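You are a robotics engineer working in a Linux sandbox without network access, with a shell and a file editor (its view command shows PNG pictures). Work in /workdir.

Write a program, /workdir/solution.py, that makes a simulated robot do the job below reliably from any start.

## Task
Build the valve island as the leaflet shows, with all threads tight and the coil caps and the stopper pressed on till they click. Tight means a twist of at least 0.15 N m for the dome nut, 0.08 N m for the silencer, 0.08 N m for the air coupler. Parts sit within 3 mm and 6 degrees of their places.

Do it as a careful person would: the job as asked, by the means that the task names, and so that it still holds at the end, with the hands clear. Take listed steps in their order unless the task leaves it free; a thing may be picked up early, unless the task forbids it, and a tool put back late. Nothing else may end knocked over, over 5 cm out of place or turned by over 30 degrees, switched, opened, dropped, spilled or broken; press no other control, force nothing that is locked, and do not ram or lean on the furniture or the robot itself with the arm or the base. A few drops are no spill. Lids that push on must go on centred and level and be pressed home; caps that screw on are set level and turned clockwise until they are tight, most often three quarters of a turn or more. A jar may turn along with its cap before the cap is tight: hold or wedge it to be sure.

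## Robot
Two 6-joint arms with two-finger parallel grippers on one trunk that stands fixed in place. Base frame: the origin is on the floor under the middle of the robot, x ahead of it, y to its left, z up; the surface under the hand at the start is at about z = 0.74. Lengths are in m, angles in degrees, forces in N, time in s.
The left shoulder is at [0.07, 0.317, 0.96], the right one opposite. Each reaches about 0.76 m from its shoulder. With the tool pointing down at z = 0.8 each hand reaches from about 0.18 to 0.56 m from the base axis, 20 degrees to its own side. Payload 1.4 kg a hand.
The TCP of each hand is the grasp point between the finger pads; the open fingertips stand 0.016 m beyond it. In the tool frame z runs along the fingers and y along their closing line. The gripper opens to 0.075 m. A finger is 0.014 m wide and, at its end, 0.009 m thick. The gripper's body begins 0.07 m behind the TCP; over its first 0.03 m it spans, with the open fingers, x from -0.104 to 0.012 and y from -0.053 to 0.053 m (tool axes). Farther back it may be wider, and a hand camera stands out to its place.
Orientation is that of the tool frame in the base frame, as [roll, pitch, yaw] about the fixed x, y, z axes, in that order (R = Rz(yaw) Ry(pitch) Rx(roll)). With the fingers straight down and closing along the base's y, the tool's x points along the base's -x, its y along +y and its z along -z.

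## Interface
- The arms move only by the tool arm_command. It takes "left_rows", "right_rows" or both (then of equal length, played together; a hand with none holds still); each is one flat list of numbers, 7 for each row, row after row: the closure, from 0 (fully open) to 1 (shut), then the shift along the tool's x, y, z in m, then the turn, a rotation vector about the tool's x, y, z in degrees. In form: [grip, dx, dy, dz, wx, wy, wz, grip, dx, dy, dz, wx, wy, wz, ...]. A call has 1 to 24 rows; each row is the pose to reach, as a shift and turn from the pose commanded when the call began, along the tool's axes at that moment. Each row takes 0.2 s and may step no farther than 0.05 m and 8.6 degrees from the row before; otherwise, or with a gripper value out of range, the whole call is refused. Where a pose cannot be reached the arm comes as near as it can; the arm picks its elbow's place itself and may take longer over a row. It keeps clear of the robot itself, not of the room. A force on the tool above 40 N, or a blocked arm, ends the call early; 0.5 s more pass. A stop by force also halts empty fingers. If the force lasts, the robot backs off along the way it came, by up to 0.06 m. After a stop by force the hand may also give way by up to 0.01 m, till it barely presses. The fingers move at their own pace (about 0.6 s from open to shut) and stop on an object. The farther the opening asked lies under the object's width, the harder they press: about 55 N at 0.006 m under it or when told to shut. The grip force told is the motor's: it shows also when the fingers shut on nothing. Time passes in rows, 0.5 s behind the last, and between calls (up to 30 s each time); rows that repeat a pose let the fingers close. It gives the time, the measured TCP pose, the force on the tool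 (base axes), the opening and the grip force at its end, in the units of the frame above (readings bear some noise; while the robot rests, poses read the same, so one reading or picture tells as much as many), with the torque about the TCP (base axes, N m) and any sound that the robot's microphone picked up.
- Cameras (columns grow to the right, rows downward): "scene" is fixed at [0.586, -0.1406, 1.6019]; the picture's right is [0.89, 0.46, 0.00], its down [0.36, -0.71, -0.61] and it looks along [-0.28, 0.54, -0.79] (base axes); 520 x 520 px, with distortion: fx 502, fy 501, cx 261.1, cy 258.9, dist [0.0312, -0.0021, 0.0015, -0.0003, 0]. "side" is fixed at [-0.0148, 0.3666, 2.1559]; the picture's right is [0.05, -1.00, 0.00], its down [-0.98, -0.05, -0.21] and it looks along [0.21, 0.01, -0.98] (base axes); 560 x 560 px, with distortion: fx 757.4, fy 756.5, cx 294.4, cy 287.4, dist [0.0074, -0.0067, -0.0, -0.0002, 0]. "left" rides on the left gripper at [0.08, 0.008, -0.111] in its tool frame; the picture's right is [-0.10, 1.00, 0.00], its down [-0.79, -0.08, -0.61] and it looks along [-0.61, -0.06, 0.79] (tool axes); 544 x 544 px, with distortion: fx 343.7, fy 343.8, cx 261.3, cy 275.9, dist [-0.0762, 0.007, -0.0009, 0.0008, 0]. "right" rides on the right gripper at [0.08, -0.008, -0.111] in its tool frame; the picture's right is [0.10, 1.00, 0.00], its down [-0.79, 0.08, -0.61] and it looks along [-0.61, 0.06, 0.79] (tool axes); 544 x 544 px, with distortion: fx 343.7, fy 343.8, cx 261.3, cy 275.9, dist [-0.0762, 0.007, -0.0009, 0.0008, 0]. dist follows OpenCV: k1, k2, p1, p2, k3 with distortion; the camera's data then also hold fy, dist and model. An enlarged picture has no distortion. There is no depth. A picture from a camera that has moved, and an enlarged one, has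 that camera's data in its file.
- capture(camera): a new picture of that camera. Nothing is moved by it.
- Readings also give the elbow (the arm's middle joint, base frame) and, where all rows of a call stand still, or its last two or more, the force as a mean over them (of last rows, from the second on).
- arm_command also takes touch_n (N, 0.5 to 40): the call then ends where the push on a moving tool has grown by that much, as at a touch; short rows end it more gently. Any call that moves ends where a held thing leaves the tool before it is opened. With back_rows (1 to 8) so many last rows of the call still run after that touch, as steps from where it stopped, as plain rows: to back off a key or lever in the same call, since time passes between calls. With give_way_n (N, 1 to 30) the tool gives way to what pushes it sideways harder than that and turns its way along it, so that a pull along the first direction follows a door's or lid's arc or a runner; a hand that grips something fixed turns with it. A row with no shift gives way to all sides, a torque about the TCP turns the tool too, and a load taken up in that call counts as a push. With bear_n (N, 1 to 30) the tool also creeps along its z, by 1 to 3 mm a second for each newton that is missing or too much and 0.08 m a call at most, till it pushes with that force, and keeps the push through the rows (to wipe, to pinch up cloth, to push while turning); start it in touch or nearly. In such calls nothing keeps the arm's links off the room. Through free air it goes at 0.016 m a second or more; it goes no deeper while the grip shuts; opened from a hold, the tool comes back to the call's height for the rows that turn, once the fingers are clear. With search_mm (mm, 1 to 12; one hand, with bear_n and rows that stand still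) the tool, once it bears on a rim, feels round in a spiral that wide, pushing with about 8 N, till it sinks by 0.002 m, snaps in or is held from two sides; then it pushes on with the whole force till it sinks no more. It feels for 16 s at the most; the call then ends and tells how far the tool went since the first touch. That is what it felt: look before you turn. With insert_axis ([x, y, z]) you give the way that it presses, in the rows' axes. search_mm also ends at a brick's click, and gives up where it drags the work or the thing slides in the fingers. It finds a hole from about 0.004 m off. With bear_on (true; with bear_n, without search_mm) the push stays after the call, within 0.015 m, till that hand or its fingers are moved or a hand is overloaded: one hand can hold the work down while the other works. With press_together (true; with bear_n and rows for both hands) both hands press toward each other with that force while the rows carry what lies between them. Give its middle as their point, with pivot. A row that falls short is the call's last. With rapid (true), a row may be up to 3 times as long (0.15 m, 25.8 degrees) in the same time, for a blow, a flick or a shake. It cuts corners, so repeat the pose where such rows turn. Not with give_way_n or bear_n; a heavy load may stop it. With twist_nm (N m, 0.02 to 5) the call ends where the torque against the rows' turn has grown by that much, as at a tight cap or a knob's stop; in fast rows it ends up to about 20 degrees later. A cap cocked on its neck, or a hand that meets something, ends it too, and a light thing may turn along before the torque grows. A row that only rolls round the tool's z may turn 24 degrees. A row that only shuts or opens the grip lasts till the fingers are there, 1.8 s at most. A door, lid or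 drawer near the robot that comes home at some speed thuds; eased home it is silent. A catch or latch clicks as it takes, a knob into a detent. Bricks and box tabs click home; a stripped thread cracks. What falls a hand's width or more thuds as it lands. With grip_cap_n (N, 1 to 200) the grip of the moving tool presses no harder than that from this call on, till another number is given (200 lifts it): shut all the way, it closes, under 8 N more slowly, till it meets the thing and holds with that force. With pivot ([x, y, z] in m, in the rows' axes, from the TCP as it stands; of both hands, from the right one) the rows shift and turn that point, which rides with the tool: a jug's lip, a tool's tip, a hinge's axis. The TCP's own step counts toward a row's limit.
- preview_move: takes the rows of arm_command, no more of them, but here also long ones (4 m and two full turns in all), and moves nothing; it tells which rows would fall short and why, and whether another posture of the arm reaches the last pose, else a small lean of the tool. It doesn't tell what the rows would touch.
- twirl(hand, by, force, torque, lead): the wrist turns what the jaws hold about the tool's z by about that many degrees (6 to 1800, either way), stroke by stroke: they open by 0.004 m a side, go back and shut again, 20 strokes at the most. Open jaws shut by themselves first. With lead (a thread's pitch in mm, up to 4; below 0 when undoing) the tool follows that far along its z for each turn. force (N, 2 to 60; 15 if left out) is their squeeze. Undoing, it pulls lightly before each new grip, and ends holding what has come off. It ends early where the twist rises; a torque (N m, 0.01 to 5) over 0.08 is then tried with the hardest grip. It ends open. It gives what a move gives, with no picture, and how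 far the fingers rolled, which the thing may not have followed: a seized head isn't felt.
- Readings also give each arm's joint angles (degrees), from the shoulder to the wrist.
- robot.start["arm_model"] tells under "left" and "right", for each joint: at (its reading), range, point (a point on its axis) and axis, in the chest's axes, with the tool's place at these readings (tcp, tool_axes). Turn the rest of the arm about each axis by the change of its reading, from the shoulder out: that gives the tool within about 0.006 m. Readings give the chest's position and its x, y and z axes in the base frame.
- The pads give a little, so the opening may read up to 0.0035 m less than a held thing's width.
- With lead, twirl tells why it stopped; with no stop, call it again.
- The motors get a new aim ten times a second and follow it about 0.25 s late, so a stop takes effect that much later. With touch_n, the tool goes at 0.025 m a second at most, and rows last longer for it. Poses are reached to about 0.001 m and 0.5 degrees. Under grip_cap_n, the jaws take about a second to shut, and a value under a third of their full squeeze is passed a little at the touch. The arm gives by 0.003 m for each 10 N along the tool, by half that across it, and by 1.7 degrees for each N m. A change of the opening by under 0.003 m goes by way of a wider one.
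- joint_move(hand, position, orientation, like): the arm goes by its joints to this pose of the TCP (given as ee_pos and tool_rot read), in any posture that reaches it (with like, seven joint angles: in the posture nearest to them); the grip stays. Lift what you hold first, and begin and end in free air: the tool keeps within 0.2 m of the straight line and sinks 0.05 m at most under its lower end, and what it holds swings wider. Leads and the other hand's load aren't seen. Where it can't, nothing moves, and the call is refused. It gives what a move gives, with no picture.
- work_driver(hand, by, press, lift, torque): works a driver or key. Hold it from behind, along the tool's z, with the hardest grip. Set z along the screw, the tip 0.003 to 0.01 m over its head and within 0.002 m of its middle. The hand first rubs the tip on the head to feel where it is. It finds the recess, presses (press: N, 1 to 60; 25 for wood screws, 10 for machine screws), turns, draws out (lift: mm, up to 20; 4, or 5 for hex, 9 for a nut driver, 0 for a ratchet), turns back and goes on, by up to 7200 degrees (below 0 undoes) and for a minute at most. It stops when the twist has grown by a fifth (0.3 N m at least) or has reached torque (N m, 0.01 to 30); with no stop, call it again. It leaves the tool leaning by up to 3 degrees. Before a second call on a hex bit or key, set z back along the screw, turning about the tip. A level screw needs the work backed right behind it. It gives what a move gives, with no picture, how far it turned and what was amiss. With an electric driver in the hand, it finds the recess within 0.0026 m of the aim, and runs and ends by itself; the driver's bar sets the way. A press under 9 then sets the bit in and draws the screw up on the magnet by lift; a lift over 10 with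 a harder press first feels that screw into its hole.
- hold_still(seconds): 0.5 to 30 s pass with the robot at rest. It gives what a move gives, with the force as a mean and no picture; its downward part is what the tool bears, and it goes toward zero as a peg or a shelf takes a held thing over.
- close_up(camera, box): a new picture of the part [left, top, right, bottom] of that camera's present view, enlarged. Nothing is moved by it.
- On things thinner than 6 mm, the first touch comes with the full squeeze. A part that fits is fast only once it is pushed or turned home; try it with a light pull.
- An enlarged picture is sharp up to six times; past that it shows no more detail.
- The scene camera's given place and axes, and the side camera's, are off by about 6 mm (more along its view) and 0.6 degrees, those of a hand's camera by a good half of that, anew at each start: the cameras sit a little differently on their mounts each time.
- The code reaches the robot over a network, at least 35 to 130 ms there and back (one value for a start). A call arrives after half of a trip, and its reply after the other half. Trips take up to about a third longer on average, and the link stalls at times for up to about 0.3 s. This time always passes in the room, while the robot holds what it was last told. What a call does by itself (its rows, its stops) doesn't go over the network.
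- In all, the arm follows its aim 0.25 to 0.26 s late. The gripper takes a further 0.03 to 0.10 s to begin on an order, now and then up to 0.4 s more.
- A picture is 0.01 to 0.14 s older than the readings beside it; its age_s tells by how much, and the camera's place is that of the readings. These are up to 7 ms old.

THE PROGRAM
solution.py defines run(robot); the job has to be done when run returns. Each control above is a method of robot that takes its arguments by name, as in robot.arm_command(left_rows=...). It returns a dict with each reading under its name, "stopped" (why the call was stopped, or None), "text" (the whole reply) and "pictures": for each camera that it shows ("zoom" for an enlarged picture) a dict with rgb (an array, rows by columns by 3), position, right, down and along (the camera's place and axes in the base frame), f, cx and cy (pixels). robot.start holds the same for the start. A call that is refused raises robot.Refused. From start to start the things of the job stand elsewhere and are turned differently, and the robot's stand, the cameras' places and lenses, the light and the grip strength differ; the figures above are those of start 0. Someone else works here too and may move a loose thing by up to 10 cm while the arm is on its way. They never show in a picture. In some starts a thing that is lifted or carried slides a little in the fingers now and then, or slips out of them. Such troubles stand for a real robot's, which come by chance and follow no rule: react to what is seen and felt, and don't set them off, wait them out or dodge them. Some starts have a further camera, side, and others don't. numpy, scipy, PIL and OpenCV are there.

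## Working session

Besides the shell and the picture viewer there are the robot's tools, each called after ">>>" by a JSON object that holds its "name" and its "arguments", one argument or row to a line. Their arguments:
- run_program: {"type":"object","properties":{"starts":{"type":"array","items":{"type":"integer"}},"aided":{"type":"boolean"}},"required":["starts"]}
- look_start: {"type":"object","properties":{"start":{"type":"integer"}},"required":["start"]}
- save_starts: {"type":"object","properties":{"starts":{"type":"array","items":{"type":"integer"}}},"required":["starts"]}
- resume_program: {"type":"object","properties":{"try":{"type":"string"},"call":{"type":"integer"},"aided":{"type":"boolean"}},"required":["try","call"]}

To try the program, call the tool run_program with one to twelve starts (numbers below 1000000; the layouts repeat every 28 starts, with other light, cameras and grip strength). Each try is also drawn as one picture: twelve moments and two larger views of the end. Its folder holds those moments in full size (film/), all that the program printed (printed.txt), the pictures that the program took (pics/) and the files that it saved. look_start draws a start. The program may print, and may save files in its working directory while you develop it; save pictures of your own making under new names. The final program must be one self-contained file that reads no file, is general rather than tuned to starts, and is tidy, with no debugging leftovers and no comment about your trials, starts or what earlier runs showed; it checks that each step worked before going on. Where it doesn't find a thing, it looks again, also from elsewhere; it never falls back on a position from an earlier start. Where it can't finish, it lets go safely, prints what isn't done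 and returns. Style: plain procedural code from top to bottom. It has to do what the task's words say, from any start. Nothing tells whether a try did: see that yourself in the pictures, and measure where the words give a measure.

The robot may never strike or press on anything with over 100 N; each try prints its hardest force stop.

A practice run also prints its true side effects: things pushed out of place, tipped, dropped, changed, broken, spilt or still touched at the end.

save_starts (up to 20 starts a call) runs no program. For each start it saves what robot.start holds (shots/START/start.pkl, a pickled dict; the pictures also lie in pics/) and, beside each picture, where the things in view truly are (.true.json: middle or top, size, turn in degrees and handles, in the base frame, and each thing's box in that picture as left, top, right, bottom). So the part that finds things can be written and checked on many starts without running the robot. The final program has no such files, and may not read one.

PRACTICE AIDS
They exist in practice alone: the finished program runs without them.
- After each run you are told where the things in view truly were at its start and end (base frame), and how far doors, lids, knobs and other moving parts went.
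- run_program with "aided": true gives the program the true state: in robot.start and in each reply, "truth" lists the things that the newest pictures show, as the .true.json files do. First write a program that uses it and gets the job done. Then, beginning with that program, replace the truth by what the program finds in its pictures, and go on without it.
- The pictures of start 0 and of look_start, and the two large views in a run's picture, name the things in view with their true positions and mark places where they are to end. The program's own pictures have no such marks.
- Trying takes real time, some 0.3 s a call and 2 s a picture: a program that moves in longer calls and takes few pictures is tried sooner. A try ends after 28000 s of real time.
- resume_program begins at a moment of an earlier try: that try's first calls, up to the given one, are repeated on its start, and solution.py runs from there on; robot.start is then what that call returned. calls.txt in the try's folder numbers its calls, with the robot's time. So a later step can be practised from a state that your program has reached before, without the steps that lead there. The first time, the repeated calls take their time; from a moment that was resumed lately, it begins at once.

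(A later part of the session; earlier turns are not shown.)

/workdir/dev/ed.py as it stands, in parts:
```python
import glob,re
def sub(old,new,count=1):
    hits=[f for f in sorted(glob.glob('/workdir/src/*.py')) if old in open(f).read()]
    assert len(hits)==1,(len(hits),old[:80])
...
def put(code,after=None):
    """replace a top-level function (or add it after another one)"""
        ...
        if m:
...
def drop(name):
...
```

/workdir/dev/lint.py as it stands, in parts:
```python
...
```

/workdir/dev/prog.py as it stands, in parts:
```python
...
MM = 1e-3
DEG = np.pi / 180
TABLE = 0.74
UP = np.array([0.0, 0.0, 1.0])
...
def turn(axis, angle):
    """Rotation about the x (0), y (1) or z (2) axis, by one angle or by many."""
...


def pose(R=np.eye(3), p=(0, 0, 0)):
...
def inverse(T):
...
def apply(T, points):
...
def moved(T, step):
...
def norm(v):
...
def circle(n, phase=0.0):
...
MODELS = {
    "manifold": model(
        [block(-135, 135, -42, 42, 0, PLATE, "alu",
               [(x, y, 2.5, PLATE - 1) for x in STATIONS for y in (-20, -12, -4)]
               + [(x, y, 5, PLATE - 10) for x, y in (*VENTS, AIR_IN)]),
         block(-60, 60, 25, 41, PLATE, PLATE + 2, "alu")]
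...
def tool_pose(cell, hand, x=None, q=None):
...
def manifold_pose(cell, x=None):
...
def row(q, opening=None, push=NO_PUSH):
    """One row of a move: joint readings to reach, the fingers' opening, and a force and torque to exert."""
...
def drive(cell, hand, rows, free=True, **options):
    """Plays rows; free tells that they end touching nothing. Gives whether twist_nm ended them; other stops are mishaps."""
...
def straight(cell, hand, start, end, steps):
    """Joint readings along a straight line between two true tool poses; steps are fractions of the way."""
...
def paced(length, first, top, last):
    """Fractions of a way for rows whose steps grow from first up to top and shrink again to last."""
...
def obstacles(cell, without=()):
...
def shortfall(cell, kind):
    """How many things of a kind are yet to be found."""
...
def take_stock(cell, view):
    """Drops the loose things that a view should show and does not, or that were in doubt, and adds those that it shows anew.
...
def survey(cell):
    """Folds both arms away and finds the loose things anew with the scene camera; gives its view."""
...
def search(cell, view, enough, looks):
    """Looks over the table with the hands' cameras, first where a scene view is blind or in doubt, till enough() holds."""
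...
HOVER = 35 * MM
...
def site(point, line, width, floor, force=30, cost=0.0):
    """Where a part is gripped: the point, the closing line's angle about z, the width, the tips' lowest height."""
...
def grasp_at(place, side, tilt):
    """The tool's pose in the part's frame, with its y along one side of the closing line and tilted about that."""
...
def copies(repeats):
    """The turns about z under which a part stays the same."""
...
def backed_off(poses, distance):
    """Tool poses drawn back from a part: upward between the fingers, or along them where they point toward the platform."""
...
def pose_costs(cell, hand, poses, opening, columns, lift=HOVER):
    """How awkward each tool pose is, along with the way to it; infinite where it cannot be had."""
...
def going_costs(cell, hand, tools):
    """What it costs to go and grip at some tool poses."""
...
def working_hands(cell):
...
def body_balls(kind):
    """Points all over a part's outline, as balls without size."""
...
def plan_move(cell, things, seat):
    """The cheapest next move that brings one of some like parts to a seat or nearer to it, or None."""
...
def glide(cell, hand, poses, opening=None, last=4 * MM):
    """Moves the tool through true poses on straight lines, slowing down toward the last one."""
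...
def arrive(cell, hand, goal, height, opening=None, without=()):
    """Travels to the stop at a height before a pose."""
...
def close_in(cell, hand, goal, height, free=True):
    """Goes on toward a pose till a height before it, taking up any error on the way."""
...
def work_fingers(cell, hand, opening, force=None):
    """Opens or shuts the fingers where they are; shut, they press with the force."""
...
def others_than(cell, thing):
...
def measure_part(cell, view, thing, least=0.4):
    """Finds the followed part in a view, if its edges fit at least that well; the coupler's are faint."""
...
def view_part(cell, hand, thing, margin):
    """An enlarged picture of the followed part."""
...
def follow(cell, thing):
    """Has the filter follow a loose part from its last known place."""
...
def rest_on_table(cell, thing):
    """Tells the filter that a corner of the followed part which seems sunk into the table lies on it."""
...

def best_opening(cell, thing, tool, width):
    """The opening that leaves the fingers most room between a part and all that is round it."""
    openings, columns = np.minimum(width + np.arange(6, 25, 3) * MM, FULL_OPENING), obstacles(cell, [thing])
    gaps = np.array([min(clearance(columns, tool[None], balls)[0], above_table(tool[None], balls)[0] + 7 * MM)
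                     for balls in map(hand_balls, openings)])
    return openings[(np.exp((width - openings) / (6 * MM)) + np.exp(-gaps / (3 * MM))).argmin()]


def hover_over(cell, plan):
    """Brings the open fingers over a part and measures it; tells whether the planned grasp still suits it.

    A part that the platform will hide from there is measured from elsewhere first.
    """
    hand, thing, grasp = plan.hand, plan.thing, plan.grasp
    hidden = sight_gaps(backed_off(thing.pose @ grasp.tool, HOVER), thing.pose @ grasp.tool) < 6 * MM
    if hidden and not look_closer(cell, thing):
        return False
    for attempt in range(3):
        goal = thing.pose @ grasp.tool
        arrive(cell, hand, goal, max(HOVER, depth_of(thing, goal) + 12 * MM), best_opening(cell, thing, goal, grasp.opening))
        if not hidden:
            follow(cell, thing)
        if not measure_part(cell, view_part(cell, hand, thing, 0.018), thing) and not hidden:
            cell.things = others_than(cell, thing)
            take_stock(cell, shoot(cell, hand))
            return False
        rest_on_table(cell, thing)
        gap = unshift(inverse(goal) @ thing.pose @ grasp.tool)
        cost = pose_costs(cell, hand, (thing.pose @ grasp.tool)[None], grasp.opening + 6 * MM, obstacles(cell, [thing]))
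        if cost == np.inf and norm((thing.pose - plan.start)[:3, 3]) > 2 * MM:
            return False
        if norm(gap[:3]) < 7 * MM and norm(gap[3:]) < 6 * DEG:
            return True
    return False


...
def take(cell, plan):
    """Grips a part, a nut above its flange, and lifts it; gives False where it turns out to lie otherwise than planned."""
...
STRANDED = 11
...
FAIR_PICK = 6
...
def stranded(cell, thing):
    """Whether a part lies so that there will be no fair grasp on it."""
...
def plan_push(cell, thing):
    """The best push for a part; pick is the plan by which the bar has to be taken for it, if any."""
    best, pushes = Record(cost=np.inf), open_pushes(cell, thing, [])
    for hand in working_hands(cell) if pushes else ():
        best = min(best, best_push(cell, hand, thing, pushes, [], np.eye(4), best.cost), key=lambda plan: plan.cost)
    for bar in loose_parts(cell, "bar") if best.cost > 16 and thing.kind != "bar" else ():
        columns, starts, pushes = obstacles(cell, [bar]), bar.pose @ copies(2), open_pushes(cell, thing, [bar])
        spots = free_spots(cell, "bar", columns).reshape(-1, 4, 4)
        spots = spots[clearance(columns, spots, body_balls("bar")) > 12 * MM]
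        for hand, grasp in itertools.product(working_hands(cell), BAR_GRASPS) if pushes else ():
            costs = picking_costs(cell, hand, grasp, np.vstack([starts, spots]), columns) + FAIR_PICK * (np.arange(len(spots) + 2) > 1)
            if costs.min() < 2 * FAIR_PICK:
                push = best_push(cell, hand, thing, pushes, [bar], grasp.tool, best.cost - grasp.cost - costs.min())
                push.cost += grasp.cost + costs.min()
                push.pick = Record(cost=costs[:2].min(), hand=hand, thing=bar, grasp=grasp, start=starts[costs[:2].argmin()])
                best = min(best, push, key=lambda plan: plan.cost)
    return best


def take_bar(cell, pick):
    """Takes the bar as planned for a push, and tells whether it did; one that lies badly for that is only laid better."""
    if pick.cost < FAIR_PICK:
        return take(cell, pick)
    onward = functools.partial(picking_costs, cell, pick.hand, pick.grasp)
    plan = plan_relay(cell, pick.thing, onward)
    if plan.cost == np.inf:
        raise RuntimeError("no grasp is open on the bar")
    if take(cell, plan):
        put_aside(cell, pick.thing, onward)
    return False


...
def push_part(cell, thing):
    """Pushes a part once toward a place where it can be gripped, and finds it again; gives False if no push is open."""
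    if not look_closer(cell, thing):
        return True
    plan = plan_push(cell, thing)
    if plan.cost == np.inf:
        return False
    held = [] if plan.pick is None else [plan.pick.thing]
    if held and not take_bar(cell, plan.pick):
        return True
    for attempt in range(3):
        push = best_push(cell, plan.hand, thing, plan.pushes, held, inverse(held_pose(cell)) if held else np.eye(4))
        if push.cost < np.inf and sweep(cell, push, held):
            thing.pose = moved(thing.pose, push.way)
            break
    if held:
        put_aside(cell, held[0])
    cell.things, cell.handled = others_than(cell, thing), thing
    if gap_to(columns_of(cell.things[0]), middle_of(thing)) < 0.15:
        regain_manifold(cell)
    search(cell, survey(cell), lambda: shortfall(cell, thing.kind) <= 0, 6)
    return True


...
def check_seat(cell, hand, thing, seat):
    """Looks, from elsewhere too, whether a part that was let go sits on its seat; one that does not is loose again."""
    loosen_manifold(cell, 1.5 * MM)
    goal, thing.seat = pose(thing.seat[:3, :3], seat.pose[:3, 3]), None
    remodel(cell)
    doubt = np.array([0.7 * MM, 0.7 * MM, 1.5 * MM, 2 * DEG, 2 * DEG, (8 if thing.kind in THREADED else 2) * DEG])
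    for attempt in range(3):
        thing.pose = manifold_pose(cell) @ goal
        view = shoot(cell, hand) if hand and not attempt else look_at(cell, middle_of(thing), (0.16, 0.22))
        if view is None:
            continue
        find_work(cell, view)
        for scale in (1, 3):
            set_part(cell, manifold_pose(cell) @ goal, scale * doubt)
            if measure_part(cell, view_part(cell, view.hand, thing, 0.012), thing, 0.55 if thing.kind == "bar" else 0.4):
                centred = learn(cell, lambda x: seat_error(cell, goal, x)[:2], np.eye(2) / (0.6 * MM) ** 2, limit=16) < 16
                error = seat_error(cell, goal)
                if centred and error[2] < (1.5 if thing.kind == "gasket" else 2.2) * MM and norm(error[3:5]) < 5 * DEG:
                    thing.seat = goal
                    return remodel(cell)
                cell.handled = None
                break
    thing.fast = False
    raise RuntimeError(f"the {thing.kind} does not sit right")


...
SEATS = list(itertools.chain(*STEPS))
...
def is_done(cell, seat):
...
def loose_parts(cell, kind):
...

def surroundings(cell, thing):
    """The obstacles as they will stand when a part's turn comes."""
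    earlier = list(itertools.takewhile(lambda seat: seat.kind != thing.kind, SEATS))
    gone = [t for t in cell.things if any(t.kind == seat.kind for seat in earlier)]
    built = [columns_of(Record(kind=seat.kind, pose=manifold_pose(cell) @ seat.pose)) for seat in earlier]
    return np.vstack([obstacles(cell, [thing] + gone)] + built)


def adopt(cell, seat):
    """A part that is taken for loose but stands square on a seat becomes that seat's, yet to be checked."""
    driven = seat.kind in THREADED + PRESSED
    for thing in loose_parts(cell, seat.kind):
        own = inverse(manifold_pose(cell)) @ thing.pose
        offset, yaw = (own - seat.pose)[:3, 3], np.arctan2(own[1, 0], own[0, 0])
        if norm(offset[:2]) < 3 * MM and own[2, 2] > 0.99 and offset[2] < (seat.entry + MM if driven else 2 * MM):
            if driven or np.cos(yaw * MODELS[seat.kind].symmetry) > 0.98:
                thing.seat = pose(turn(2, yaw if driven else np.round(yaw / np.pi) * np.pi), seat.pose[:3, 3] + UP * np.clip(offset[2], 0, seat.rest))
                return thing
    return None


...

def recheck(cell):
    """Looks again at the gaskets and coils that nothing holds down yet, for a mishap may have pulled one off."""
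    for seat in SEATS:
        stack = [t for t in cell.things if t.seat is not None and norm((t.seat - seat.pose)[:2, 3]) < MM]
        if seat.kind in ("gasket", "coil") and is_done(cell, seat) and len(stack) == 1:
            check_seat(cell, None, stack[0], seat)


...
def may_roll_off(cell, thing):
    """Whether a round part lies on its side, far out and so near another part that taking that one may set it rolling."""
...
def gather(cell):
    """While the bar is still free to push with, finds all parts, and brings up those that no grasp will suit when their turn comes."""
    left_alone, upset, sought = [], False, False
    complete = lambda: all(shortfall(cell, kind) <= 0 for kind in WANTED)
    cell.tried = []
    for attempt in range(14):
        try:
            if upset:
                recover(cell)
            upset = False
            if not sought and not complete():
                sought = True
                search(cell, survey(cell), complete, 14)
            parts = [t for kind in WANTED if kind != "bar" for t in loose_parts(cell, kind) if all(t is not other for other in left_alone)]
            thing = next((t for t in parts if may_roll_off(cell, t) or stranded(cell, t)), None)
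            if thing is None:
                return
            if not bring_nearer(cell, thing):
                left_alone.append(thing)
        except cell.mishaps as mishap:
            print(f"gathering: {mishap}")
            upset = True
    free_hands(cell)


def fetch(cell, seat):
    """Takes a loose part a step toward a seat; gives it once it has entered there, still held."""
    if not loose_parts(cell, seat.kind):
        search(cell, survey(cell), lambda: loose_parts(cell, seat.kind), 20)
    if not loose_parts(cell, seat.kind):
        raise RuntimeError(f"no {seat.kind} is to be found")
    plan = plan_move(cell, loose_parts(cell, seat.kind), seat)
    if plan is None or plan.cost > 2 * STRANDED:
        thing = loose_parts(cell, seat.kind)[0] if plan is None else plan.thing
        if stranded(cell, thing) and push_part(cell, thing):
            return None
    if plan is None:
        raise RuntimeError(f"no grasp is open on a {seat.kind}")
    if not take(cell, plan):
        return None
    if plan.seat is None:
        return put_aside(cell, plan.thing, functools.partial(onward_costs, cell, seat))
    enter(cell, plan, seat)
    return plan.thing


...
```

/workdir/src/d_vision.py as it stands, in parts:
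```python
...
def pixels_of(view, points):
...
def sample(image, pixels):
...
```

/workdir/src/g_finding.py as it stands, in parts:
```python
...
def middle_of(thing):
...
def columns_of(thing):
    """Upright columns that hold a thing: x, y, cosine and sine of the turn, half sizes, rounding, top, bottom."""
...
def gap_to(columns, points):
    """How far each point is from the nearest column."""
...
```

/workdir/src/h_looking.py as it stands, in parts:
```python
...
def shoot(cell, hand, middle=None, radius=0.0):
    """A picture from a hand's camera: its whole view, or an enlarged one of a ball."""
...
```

View /workdir/dev/ps_040_203.png

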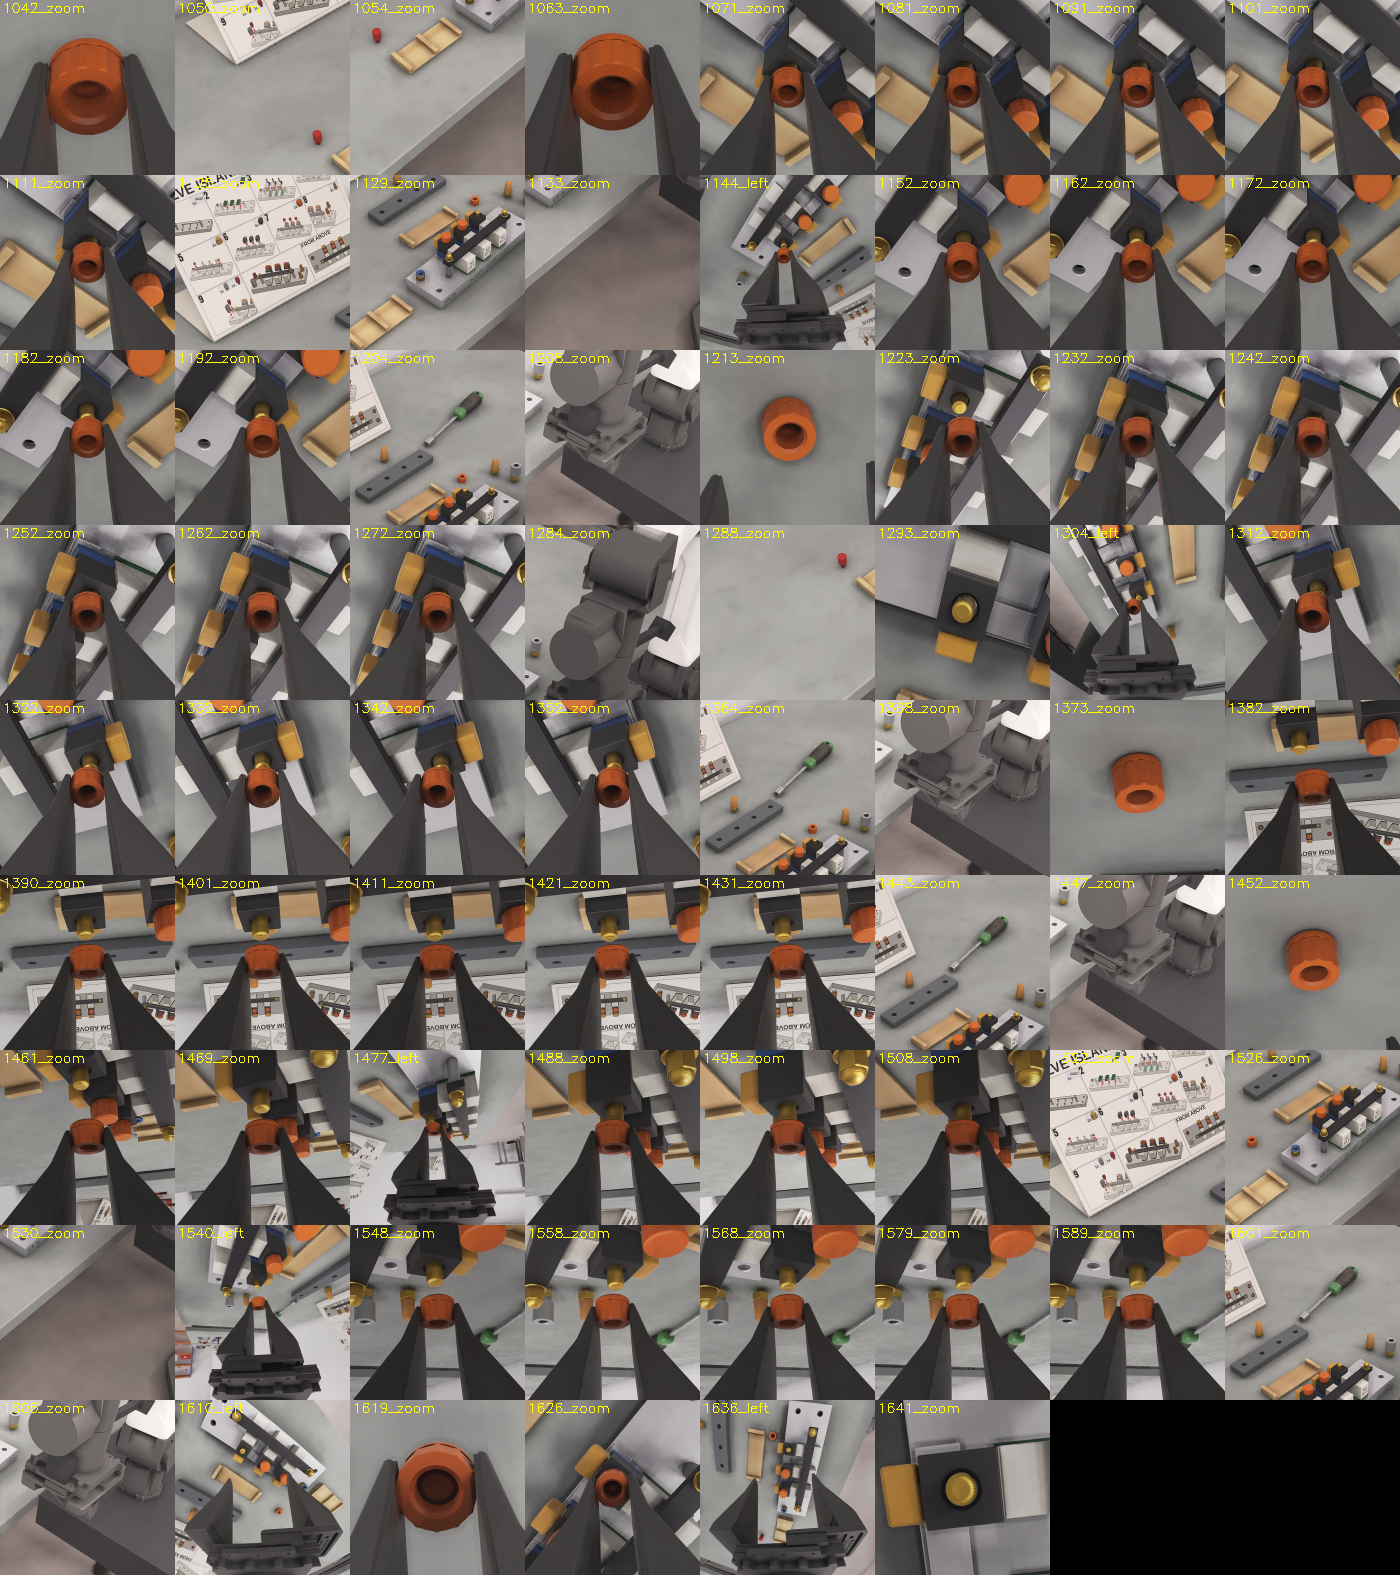

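View /workdir/dev/ps_040_196.png

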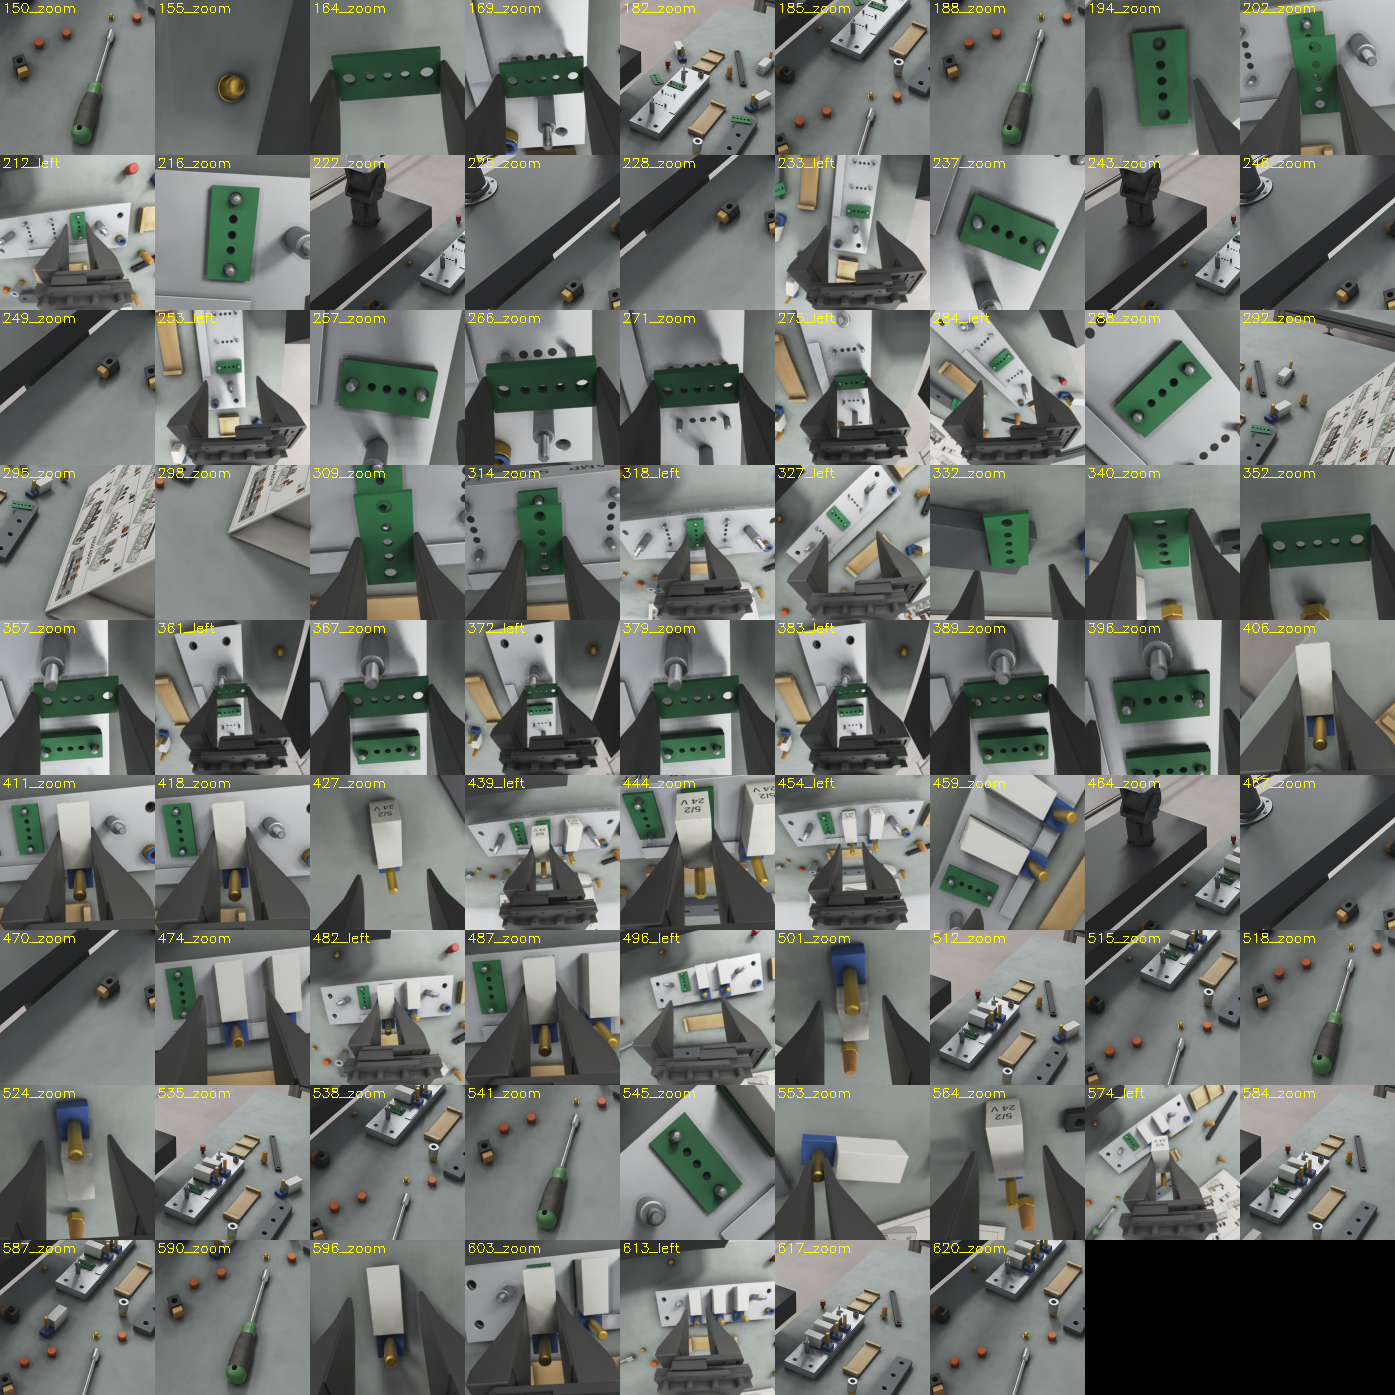

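```bash
cd /workdir; sed -n 1,156p src/b_shapes.py | grep -v "^$" | cut -c1-175 | sed -n '20,125p'; grep -n "^def " src/d_vision.py src/g_finding.py src/h_looking.py | cut -d: -f3 | cut -c5- | tr '\n' ' '; grep -h "WORK near\|MISHAP\|STOCK" runs/039_start174/log.txt | cut -c1-170 | head -24
```

```text
def cone(r0, r1, z0, z1, stuff, at=(0, 0), bore=None):
    rim = circle(20) * 1.006
    holes = [(*at, *bore)] if bore else ()
    return prism(at + rim * r0, at + rim * r1, z0, z1, stuff, holes, np.array([*at, r0, r1]) * MM)
def hexagon(across_flats, z0, z1, stuff):
    outline = circle(6) * across_flats / np.sqrt(3)
    return prism(outline, outline, z0, z1, stuff)
def placed(solid, T):
    """A solid moved by a pose that keeps it upright."""
    a, b = apply(T, solid.a) / MM, apply(T, solid.b) / MM
    holes = np.insert(apply(T, solid.holes[:, [0, 1, 3]]), 2, solid.holes[:, 2], 1) / MM
    round_ = None if solid.round is None else np.r_[apply(T, solid.middle)[:2], solid.round[2:]]
    return prism(a[:, :2], b[:, :2], a[0, 2], b[0, 2], solid.stuff, holes, round_)
def model(solids, sign=(), symmetry=1, lying=()):
    """sign: the stuffs that betray the thing; lying: the own directions that may point up, besides z."""
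    corners = np.vstack([s.corners for s in solids])
    middle = (corners.min(0) + corners.max(0)) / 2
    parting = np.zeros((len(solids), len(solids), 4))
    for (i, a), (j, b) in itertools.permutations(enumerate(solids), 2):
        normals, offsets = np.vstack([a.normals, -b.normals]), np.r_[a.offsets, -b.offsets]
        k = ((b.corners @ normals.T).min(0) - (a.corners @ normals.T).max(0)).argmax()
        parting[i, j] = *normals[k], offsets[k]
    rims = [(i, np.c_[(x, y) + r * circle(12), np.full(12, z)], z == s.z1)
            for i, s in enumerate(solids) for x, y, r, floor in s.holes
            for z in (s.z1, s.z0)[:1 + (floor <= s.z0)] if r > 0]
    return Record(solids=solids, sign=sign, symmetry=symmetry, lying=np.array(lying, float).reshape(-1, 3),
                  corners=corners, middle=middle, radius=norm(corners - middle).max(), parting=parting, rims=rims,
                  points=np.vstack([corners] + [rim for _, rim, _ in rims]),
                  ends=np.cumsum([0] + [len(s.corners) for s in solids] + [12] * len(rims)))
PLATE = 24
STATIONS = (-46, 0, 46)
STUDS = ((-80, -12), (80, -12))
VENTS = ((118, -22), (118, 22))
AIR_IN = (-118, -22)
FITTING = (-118, 22)
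ROUND = 0
THREADED = ("nut", "silencer", "coupler")
MODELS = {
    "manifold": model(
        [block(-135, 135, -42, 42, 0, PLATE, "alu",
               [(x, y, 2.5, PLATE - 1) for x in STATIONS for y in (-20, -12, -4)]
               + [(x, y, 5, PLATE - 10) for x, y in (*VENTS, AIR_IN)]),
         block(-60, 60, 25, 41, PLATE, PLATE + 2, "alu")]
        + [cone(2.45, tip, low, high, "steel", (x, y)) for x in STATIONS for y in (-30, 6)
           for tip, low, high in ((2.45, PLATE, 34.7), (1.25, 34.7, 36))]
        + [cone(*sizes, "steel", at) for at in STUDS for sizes in ((6, 6, PLATE, 56), (2.9, 2.9, 56, 69.8), (2.9, 2, 69.8, 72.2))]
        + [cone(7.7, 7.7, PLATE, 35.5, "brass", FITTING), cone(7.8, 7.8, 35.5, 37.5, "blue", FITTING, (4.25, 36))],
        sign=["blue"]),
    "gasket": model(
        [block(-12, 12, -24, 24, 0, 3, "green",
               [(0, y, 2.95, 0) for y in (-18, 18)] + [(0, y, 2.2, 0) for y in (-8, 0, 8)])],
        sign=["green"], symmetry=2),
    "valve": model(
        [block(-11, 11, -24, 24, 0, 30, "white"), block(-11, 11, 24, 50, 0, 11.8, "blue"),
         cone(4.4, 4.4, 11.8, 46.8, "brass", (0, 37)), cone(4.4, 3.4, 46.8, 48, "brass", (0, 37))],
        sign=["blue", "brass"], lying=[(1, 0, 0), (-1, 0, 0), (0, 1, 0)]),
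    "bar": model(
        [block(-89, 89, -8, 8, 0, 8, "black", [(x, 0, 3.35, 0) for x in (-80, 80)])],
        sign=["black"], symmetry=2, lying=[(0, 1, 0)]),
    "nut": model(
        [cone(7.1, 7.1, 0, 0.9, "brass"), hexagon(10, 0.9, 9, "brass"),
         cone(4.8, 3.9, 9, 11.7, "brass"), cone(3.9, 1.6, 11.7, 13, "brass")],
        sign=["brass"], symmetry=6, lying=[(0, 1, 0.25)]),
    "coil": model(
        [block(-11, 11, -12, 12, 0, 26, "black", [(0, 0, 4.9, 0)]), block(-9.4, 9.4, 12, 24, 4.5, 22.3, "amber")],
        sign=["amber", "black"], lying=[(1, 0, 0), (0, 1, 0)]),
    "cap": model(
        [cone(9, 9, 0, 12, "orange"), cone(9, 8, 12, 13, "orange")],
        sign=["orange"], symmetry=ROUND, lying=[(0, 1, 0)]),
    "silencer": model(
        [cone(4.4, 4.4, 0, 6, "brass"), hexagon(17, 6, 15, "brass"),
         cone(8, 6.8, 15, 36, "copper"), cone(6.8, 5, 36, 38, "copper")],
        sign=["copper"], symmetry=6, lying=[(0, 1, 0.06)]),
    "coupler": model(
        [cone(4.5, 4.5, 0, 6, "brass"), hexagon(17, 6, 15, "brass"),
         cone(8.5, 8.5, 15, 18, "steel"), cone(10.85, 10.85, 18, 41.8, "steel", bore=(4.9, 30))],
        sign=["brass"], symmetry=6, lying=[(0, 1, 0)]),
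    "stopper": model(
        [cone(3.9, 3.9, 0, 11, "red"), cone(7.5, 7.5, 11, 26, "red")],
        sign=["red"], symmetry=ROUND, lying=[(0, 1, 0), (0, 0, -1)]),
    "long rest": model(
        [block(-64, 64, -20, 20, 0, 6, "wood")] + [block(x, x + 8, -20, 20, 6, 14, "wood") for x in (-64, 56)],
        sign=["wood"], symmetry=2),
    "wide rest": model(
        [block(-60, 60, -25, 25, 0, 6, "wood")] + [block(x, x + 8, -25, 25, 6, 12, "wood") for x in (-60, -4, 52)],
        sign=["wood"], symmetry=2),
    "holder": model(
        [block(-96, 96, -20, 20, 0, 16, "slate", [(x, 0, 5, 5) for x in (-76.5, -25.5, 25.5, 76.5)])],
        sign=["slate"], symmetry=2),
    "driver": model(
        [cone(6.7, 6.7, 0, 26, "steel"), cone(3.8, 3.8, 26, 127, "steel"), cone(11.5, 12.5, 127, 149, "green"),
         cone(12.5, 16.3, 149, 175, "rubber"), cone(16.3, 16.7, 175, 211, "rubber"), cone(16.7, 11.5, 211, 229, "green")],
        sign=["rubber"], symmetry=ROUND, lying=[(0, 1, -0.055)]),
    "leaflet": model(
        [prism(rectangle(-211, 211, 0, 220), rectangle(-211, 211, 150, 152), 0, 260, "white")],
        sign=["white"]),
}
def finger(side, width):
    """One finger in the tool frame, from its tip back to the carriage."""
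    sections = [(15.3, -6, 5.6, 0, 1.9), (0, -14, 6.2, 0.5, 5.8), (-12, -27, 6.6, 1, 10),
                (-28, -47, 7.2, 1.6, 15.5), (-44, -95, 8, 2.2, 21), (-54, -95, 8.5, 2.6, 24), (-72, -95, 8.5, 2.6, 24)]
    outlines = [rectangle(x0, x1, *sorted(side * (width / 2 / MM + np.array([y0, y1]))))
                for _, x0, x1, y0, y1 in sections]
    return [prism(outlines[k + 1], outlines[k], sections[k + 1][0], sections[k][0], "black")
            for k in range(len(sections) - 1)]
def gripper(width):
colour_table() shades(rgb, table_colour) colour_codes(rgb, table_colour) view_of(picture) project(view, points) pixels_of(view, points) rays_of(view, pixels) on_level(view, pixels, height) in_sight(view, pixels, border=0) sample(image, pixels) cut_out(view, low, high, scale) paint(canvas, view, shape, T, value=None) paint_things(view, things) evidence_near(view, shape, middle, reach, others, extra=0.0) slide(patch, shape, T, reach) match(patch, shape, starts, reach, spread, rounds) judge(patch, shape, T) cast(bodies, rays) divided(counts) outline(solids, eye, spacing) visible_edges(view, T, solids, others, count=None) find_steps(view, edges, reach) fit_edges(view, T, solids, others, prior, start, blur, count=None) table_colour(view, places) resting(shape, up, yaw=0.0) resting_poses(kind) middle_of(thing) support_levels(view, pixel, things) snap_to_edges(view, thing, things, doubt) explain_blob(view, kind, stuff, pixel, things) convincing(rating, edges=0.5) merit(thing) mere_shade(thing, things) rate(view, thing, others, reach=0.0) blobs(view, codes, stuff, things, bench) discover(view, things, bench) plate_places(view, middle, reach) find_manifold(view, shape, middle, reach, error) bench_of(work) find_leaflet(view, things) columns_of(thing) gap_to(columns, points) crowded(thing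, things) hide_robot(cell, view, own=None) allow_for_exposure(view, things) bench_colour(cell, view) shoot(cell, hand, middle=None, radius=0.0) piece_together(lens, tiles) scene_view(cell, places) table_places(T, xs, ys, step=0.02) likely_poses(shape, T, doubt) colour_guess(view, shape, T, others, shifts, turns) measure(cell, view, shape, place, others=(), least=0.4, count=None) in_front(view, thing) bodies_in(view, things) refresh(cell) remodel(cell) measure_manifold(cell, view) find_work(cell, view) measure_fingers(cell, hand) [57 96/113/37] STOCK 1 None gone [] new 23 missing {}
[57 96/124/43] WORK near coil [ 158. -123.   -0.] up [-0.  0.  1.]
[78 204/240/105] WORK near coil [ 155. -122.   -0.] up [0. 0. 1.]
[95 256/279/119] MISHAP RuntimeError('stopped in row 9 (right hand): the held thing left the tool; the commanded pose is now the measured one') in ['sweep', 'travel', 'dr
[95 256/279/119] MISHAP RuntimeError('stopped in row 9 (right hand): the held thing left the tool; the commanded pose is now the measured one') in ['push_part', 'sweep', 
[107 263/296/125] STOCK 2 None gone [] new ['cap [ 301. -212.   -0.] up [ 0. -0.  1.]', 'bar [ 279. -156.    8.] up [0. 1. 0.]', 'nut [280. -93.  -0.] up [ 0. -0.  1.]'] 
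[107 263/304/132] WORK near coil [ 154. -129.   -0.] up [0.   0.01 1.  ]
[124 344/388/179] WORK near coil [ 154. -123.   -0.] up [0.   0.01 1.  ]
[147 437/468/218] WORK near coil [ 154. -127.   -0.] up [0.   0.01 1.  ]
[167 516/550/263] WORK near coil [ 154. -129.   -0.] up [0.01 0.01 1.  ]
[173 552/593/291] STOCK 3 left gone [] new ['gasket [381. -92.  24.] up [-0. -0.  1.]'] missing {'gasket': -1, 'bar': 1}
[183 565/607/296] STOCK 4 None gone ['gasket [381. -92.  24.] up [-0. -0.  1.]'] new ['bar [482. 197.   8.] up [0. 1. 0.]'] missing {}
[183 565/615/303] WORK near coil [ 153. -128.   -0.] up [0.01 0.01 1.  ]
[204 650/688/342] WORK near coil [ 153. -122.   -0.] up [0.   0.02 1.  ]
[223 730/763/385] WORK near coil [ 152. -121.   -0.] up [0.   0.02 1.  ]
[231 767/799/403] STOCK 5 right gone [] new ['bar [ 253. -142.    8.] up [0. 1. 0.]'] missing {}
[231 767/805/409] WORK near coil [ 153. -124.   -0.] up [0.01 0.02 1.  ]
[248 840/886/449] WORK near coil [ 153. -123.   -0.] up [0.01 0.02 1.  ]
[265 912/961/492] WORK near coil [ 153. -123.   -0.] up [0.01 0.01 1.  ]
[282 978/1031/533] WORK near coil [ 152. -124.   -0.] up [0.01 0.01 1.  ]
[301 1063/1132/597] WORK near coil [ 152. -124.   -0.] up [0.01 0.01 1.  ]
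[336 1145/1205/620] STOCK 6 None gone [] new ['coil [ 195. -211.   -0.] up [-0.  0.  1.]'] missing {}
[461 1366/1416/666] MISHAP RuntimeError('stopped in row 21 (left hand): the held thing left the tool; the commanded pose is now the measured one') in ['fetch', 'put_aside
[474 1377/1433/672] STOCK 7 None gone ['coupler [436. 212.  -0.] up [-0. -0.  1.]'] new ['valve [485. 190.  -0.] up [ 0. -0.  1.]'] missing {'coupler': 1}
```

```bash
cd /workdir/dev; cat > e.py <<'E'
from ed import *
# --- bar on edge
put('''
def on_edge(thing):
    return thing.kind == "bar" and thing.seat is None and abs(thing.pose[2, 1]) > 0.95


def plan_topple(cell, bar):
    """The best hand, its pose on the top of a bar that stands on edge (in the bar's frame), and the way across that."""
    columns, best, tilts = obstacles(cell, [bar]), Record(cost=np.inf), np.array([-15, 0, 20, 40]) * DEG
    touches = copies(12)[:, None] @ np.array([grasp_at(site((0, 0, 0), 0, 0, 0), 1, tilt) for tilt in tilts])
    tops = apply(bar.pose, np.array([[x, 0, 4] for x in (-60, -30, 0, 30, 60)]) * MM) + 8 * MM * UP
    tools = np.array([pose(p=top) @ touches for top in tops]).reshape(-1, 4, 4)
    awkward = 3 * np.resize(abs(tilts), len(tools)) + abs(tools[:, :3, 1] @ bar.pose[:3, 2])
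    for hand, side in itertools.product(working_hands(cell), (1, -1)):
        way = side * 24 * MM * bar.pose[:3, 2] * [1, 1, 0]
        room = gap_to(columns, apply(bar.pose, body_balls("bar")[:, :3]) + 0.6 * way).min()
        costs = awkward + going_costs(cell, hand, tools) + np.interp(room, [0, 6 * MM], [6, 0])
        costs += sum(pose_costs(cell, hand, moved(tools, way * k), 10 * MM, columns) for k in (0, 1)) / 2
        if costs.min() < best.cost:
            best = Record(cost=costs.min(), hand=hand, tool=inverse(bar.pose) @ tools[costs.argmin()], way=way)
    return best


def topple(cell, bar):
    """Rolls the bar off its edge by drawing the shut fingertips across its top, and finds it again; gives False if no hand can."""
    plan = plan_topple(cell, bar)
    if plan.cost > STRANDED:
        return False
    hand, cell.handled = plan.hand, bar
    cell.tried.append(bar.pose @ plan.tool)
    arrive(cell, hand, bar.pose @ plan.tool, HOVER, 35 * MM)
    follow(cell, bar)
    if measure_part(cell, view_part(cell, hand, bar, 0.018), bar):
        rest_on_table(cell, bar)
        low = moved(bar.pose @ plan.tool, -3 * MM * UP - 0.05 * plan.way)
        work_fingers(cell, hand, 0, 30)
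        glide(cell, hand, [backed_off(low, 25 * MM)])
        close_in(cell, hand, low, 0, False)
        postures = straight(cell, hand, low, moved(low, plan.way), paced(norm(plan.way), 3 * MM, 4 * MM, 4 * MM))
        drive(cell, hand, [row(q) for q in postures + postures[-1:]], False)
        glide(cell, hand, [backed_off(tool_pose(cell, hand), HOVER)], last=0.015)
        work_fingers(cell, hand, 35 * MM)
    cell.things = others_than(cell, bar)
    search(cell, survey(cell), lambda: shortfall(cell, "bar") <= 0, 6)
    return True
''','push_part')
sub('''    held = [] if plan.pick is None else [plan.pick.thing]
    if held and not take_bar(cell, plan.pick):
''','''    held = [] if plan.pick is None else [plan.pick.thing]
    if held and not take_bar(cell, plan.pick):
''')
sub('''    if pick.cost < FAIR_PICK:
        return take(cell, pick)
''','''    if on_edge(pick.thing) and topple(cell, pick.thing):
        return False
    if pick.cost < FAIR_PICK:
        return take(cell, pick)
''')
sub('''    plan = plan_move(cell, loose_parts(cell, seat.kind), seat)
    if plan is None or plan.cost > 2 * STRANDED:
        thing = loose_parts(cell, seat.kind)[0] if plan is None else plan.thing
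''','''    if any(topple(cell, thing) for thing in filter(on_edge, loose_parts(cell, seat.kind))):
        return None
    parts = [t for t in loose_parts(cell, seat.kind) if in_the_way(cell, t, seat)] or loose_parts(cell, seat.kind)
    plan = plan_move(cell, parts, seat)
    if plan is None or plan.cost > 2 * STRANDED:
        thing = parts[0] if plan is None else plan.thing
''')
# --- doubles, parts on their seat
put('''
def in_the_way(cell, thing, seat):
    """Whether a loose part lies on a seat."""
    offset = apply(inverse(manifold_pose(cell) @ seat.pose), middle_of(thing)) - MODELS[seat.kind].middle
    return norm(offset[:2]) < 15 * MM and offset[2] > -12 * MM
''','loose_parts')
put('''
def is_double(cell, thing):
    """Whether a loose part is but a second sighting of one that is on its seat."""
    return any(t.kind == thing.kind and t.seat is not None and norm(middle_of(t) - middle_of(thing)) < 10 * MM for t in others_than(cell, thing))


def wrong_way_up(view, cap):
    """Whether the end of a cap that faces a camera belies its pose: the open end shows a dark bore, and the top none."""
    eye = apply(inverse(cap.pose), view.pose[:3, 3])
    rings = [apply(cap.pose, np.c_[radius * circle(12), np.full(12, 13 * (eye[2] > 0))] * MM) for radius in (2.5, 6.8)]
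    middle, rim = (sample(view.rgb.astype(np.float32).sum(2), pixels_of(view, ring)[None])[0] for ring in rings)
    shade = np.median(middle) / max(np.percentile(rim, 30), 1)
    return abs(eye[2]) > 0.4 * norm(eye) and (shade < 0.84 if eye[2] > 0 else shade > 0.97)
''','best_opening')
sub('''        if not measure_part(cell, view_part(cell, hand, thing, 0.018), thing) and not hidden:
            cell.things = others_than(cell, thing)
            take_stock(cell, shoot(cell, hand))
            return False
''','''        view = view_part(cell, hand, thing, 0.018)
        seen = measure_part(cell, view, thing)
        if not seen and not hidden or is_double(cell, thing):
            cell.things = others_than(cell, thing)
            take_stock(cell, shoot(cell, hand))
            return False
        if seen and thing.kind == "cap" and wrong_way_up(view, thing):
            thing.pose = thing.pose @ pose(turn(0, np.pi), 13 * MM * UP)
            return False
''')
sub('(1.5 if thing.kind == "gasket" else 2.2) * MM','(3.5 if thing.kind == "gasket" else 2.2) * MM')
sub('offset[2] < (seat.entry + MM if driven else 2 * MM)','offset[2] < (seat.entry + MM if driven else 5 * MM if seat.kind == "gasket" else 2 * MM)')
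# --- overhang
put('''
def built_before(cell, thing):
    """The seats that are filled before a part's turn comes, and the obstacles that their parts will be."""
    earlier = list(itertools.takewhile(lambda seat: seat.kind != thing.kind, SEATS))
    return earlier, [columns_of(Record(kind=seat.kind, pose=manifold_pose(cell) @ seat.pose)) for seat in earlier]
''','in_the_way')
put('''
def surroundings(cell, thing):
    """The obstacles as they will stand when a part's turn comes."""
    earlier, built = built_before(cell, thing)
    gone = [t for t in cell.things if any(t.kind == seat.kind for seat in earlier)]
    return np.vstack([obstacles(cell, [thing] + gone)] + built)


def roofed(cell, thing):
    """Whether a part lies where one that is fitted before it will overhang it, so that lifting it would lever that off."""
    points, built = apply(thing.pose, body_balls(thing.kind)[:, :3]), built_before(cell, thing)[1]
    return len(built) > 0 and gap_to(np.vstack(built), points * [1, 1, 0] + (TABLE + 0.05) * UP).min() < 5 * MM
''')
sub('if may_roll_off(cell, t) or stranded(cell, t)','if may_roll_off(cell, t) or roofed(cell, t) or stranded(cell, t)')
# --- a catch that gives
put('''
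def recheck(cell, kinds):
    """Looks again at the parts of some kinds that nothing holds down, for a mishap may have pulled one off."""
    for seat in SEATS:
        stack = [t for t in cell.things if t.seat is not None and norm((t.seat - seat.pose)[:2, 3]) < MM and t.seat[2, 3] > seat.pose[2, 3] - 2 * MM]
        if seat.kind in kinds and is_done(cell, seat) and len(stack) == 1:
            check_seat(cell, None, stack[0], seat)
''')
sub('''                    recheck(cell)
            upset = False
''','''                    recheck(cell, ("gasket", "coil"))
            upset = False
            if "pop" in cell.sounds:
                cell.sounds = ""
                recheck(cell, ("cap",))
''')
E
python e.py; python lint.py; cd ..; grep -n "def sample" -A6 src/d_vision.py; grep -n "def circle" -A4 src/*.py; grep -n "def moved" -A6 src/*.py;  grep -n "def columns_of" -A22 src/h_looking.py src/g_finding.py | cut -d- -f3- ; grep -h "HEARD" runs/03[789]*/log.txt | sed 's/.*HEARD//' | sort | uniq -c | sort -rn | head; grep -h "CHECK gasket" runs/03[78]*/log.txt | sed 's/.*CHECK gasket \[//; s/\].*//' | awk '{print int($3*2)/2}' | sort -n | uniq -c | tr '\n' ' '; cat dev/part.py; cat dev/top.py | head -20
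```

```text
unused ['run'] 3384 lines
86:def sample(image, pixels):
87-    pixels = pixels.astype(np.float32)
88-    return cv2.remap(image, pixels[..., 0], pixels[..., 1], cv2.INTER_LINEAR, borderMode=cv2.BORDER_REPLICATE)
89-
90-
91-def cut_out(view, low, high, scale):
92-    """The part of a view between two pixels, at another scale; what lies outside of it is masked."""
src/b_shapes.py:5:def circle(n, phase=0.0):
src/b_shapes.py-6-    angle = phase + np.arange(n) * 2 * np.pi / n
src/b_shapes.py-7-    return np.c_[np.cos(angle), np.sin(angle)]
src/b_shapes.py-8-
src/b_shapes.py-9-
src/a_geometry.py:65:def moved(T, step):
src/a_geometry.py-66-    return pose(T[..., :3, :3], T[..., :3, 3] + step)
src/a_geometry.py-67-
src/a_geometry.py-68-
src/a_geometry.py-69-def spun(T, angle, centre=None):
src/a_geometry.py-70-    """T turned about the vertical through centre."""
src/a_geometry.py-71-    centre = T[:3, 3] if centre is None else centre
src/g_finding.py:233:def columns_of(thing):
    """Upright columns that hold a thing: x, y, cosine and sine of the turn, half sizes, rounding, top, bottom."""
    solids, T = MODELS[thing.kind].solids, thing.pose
    if thing.kind == "leaflet":
        solids = [block(-211, 211, 150 * k / 8, 220, 0, 260 * (k + 1) / 8, "white") for k in range(8)]
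    columns = []
    for solid in solids:
        corners = apply(T, solid.corners)
        if solid.round is not None and abs(T[2, 2]) > 0.99:
            columns.append([*corners.mean(0)[:2], 1, 0, 0, 0, solid.round[2:].max(), corners[:, 2].max(), 0])
            continue
        (x, y), (w, h), angle = cv2.minAreaRect((corners[:, :2] / MM).astype(np.float32))
        columns.append([x * MM, y * MM, np.cos(angle * DEG), np.sin(angle * DEG), w * MM / 2, h * MM / 2, 0, corners[:, 2].max(), 0])
    return np.array(columns)


def gap_to(columns, points):
    """How far each point is from the nearest column."""
    x, y, c, s, length, width, rounding, top, bottom = columns.T.reshape(9, -1, *[1] * (points.ndim - 1))
    dx, dy = points[..., 0] - x, points[..., 1] - y
    a, b = abs(dx * c + dy * s) - length, abs(dy * c - dx * s) - width
    aside = np.sqrt(np.maximum(a, 0) ** 2 + np.maximum(b, 0) ** 2) + np.minimum(np.maximum(a, b), 0) - rounding
    return np.maximum(aside, np.maximum(points[..., 2] - top, bottom - points[..., 2])).min(0, initial=1.0)
     87   snap
      2   thud
      1   thud, thud, thud
      1   thud, thud
      1   pop
      5 -0.5      66 0       3 0.5 from rig import *
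def main(robot):
    cell=prog.new_cell(robot)
    try:
        prog.get_bearings(cell);prog.take_inventory(cell)
        for seat in SEATS[:7]:
            if seat is SEATS[0] or seat.kind=='bar':prog.gather(cell)
            prog.finish_seat(cell,seat)
    except (RuntimeError,robot.Refused) as e:print('gave up',e)
    prog.withdraw(cell);print('loose:',[where(t) for t in cell.things if t.kind in WANTED and t.seat is None and t.kind in('coil','cap','stopper')])
run=guarded(main)
from plan2 import *
COL=dict(manifold=(170,170,170),gasket=(0,160,0),valve=(255,120,0),bar=(0,0,0),nut=(0,160,200),coil=(90,0,90),cap=(0,120,255),silencer=(60,90,160),coupler=(120,120,0),stopper=(0,0,255),driver=(80,200,120),holder=(130,110,100),leaflet=(235,235,235))
S=430
def px(p):p=np.atleast_2d(p);return np.c_[(0.7-p[:,1])*S,(0.86-p[:,0])*S]
def outline(im,pts,col,th=-1):
    h=cv2.convexHull((px(pts)*16).astype(np.int32))
    cv2.fillConvexPoly(im,h,col,cv2.LINE_AA,4) if th<0 else cv2.polylines(im,[h],True,col,th,cv2.LINE_AA,4)
def top(cell,title=''):
    im=np.full((int(.8*S),int(1.3*S),3),255,np.uint8)
    outline(im,np.array([[x,y] for x in(0,.168) for y in(-.434,.434)]),(225,225,255))
    for h in SIDE:
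        for r in(.55,.68):cv2.circle(im,tuple(px(shoulder(h))[0].astype(int)),int(r*S),(210,230,210),1,cv2.LINE_AA)
    for t in sorted(cell.things,key=lambda t:t.kind in WANTED):
        for s in MODELS[t.kind].solids:outline(im,apply(t.pose,s.corners),COL.get(t.kind,(150,200,230)))
    cv2.putText(im,title,(4,18),0,.6,(0,0,0),2);return im
def tile(ims,n,name):
    ims=ims+[ims[0]*0]*(-len(ims)%n);cv2.imwrite(name,np.vstack([np.hstack([np.pad(i,((1,1),(1,1),(0,0))) for i in ims[k:k+n]]) for k in range(0,len(ims),n)]))
if __name__=='__main__':tile([top(load(int(k)),k) for k in sys.argv[1:]],3,'/workdir/dev/top.png')
```

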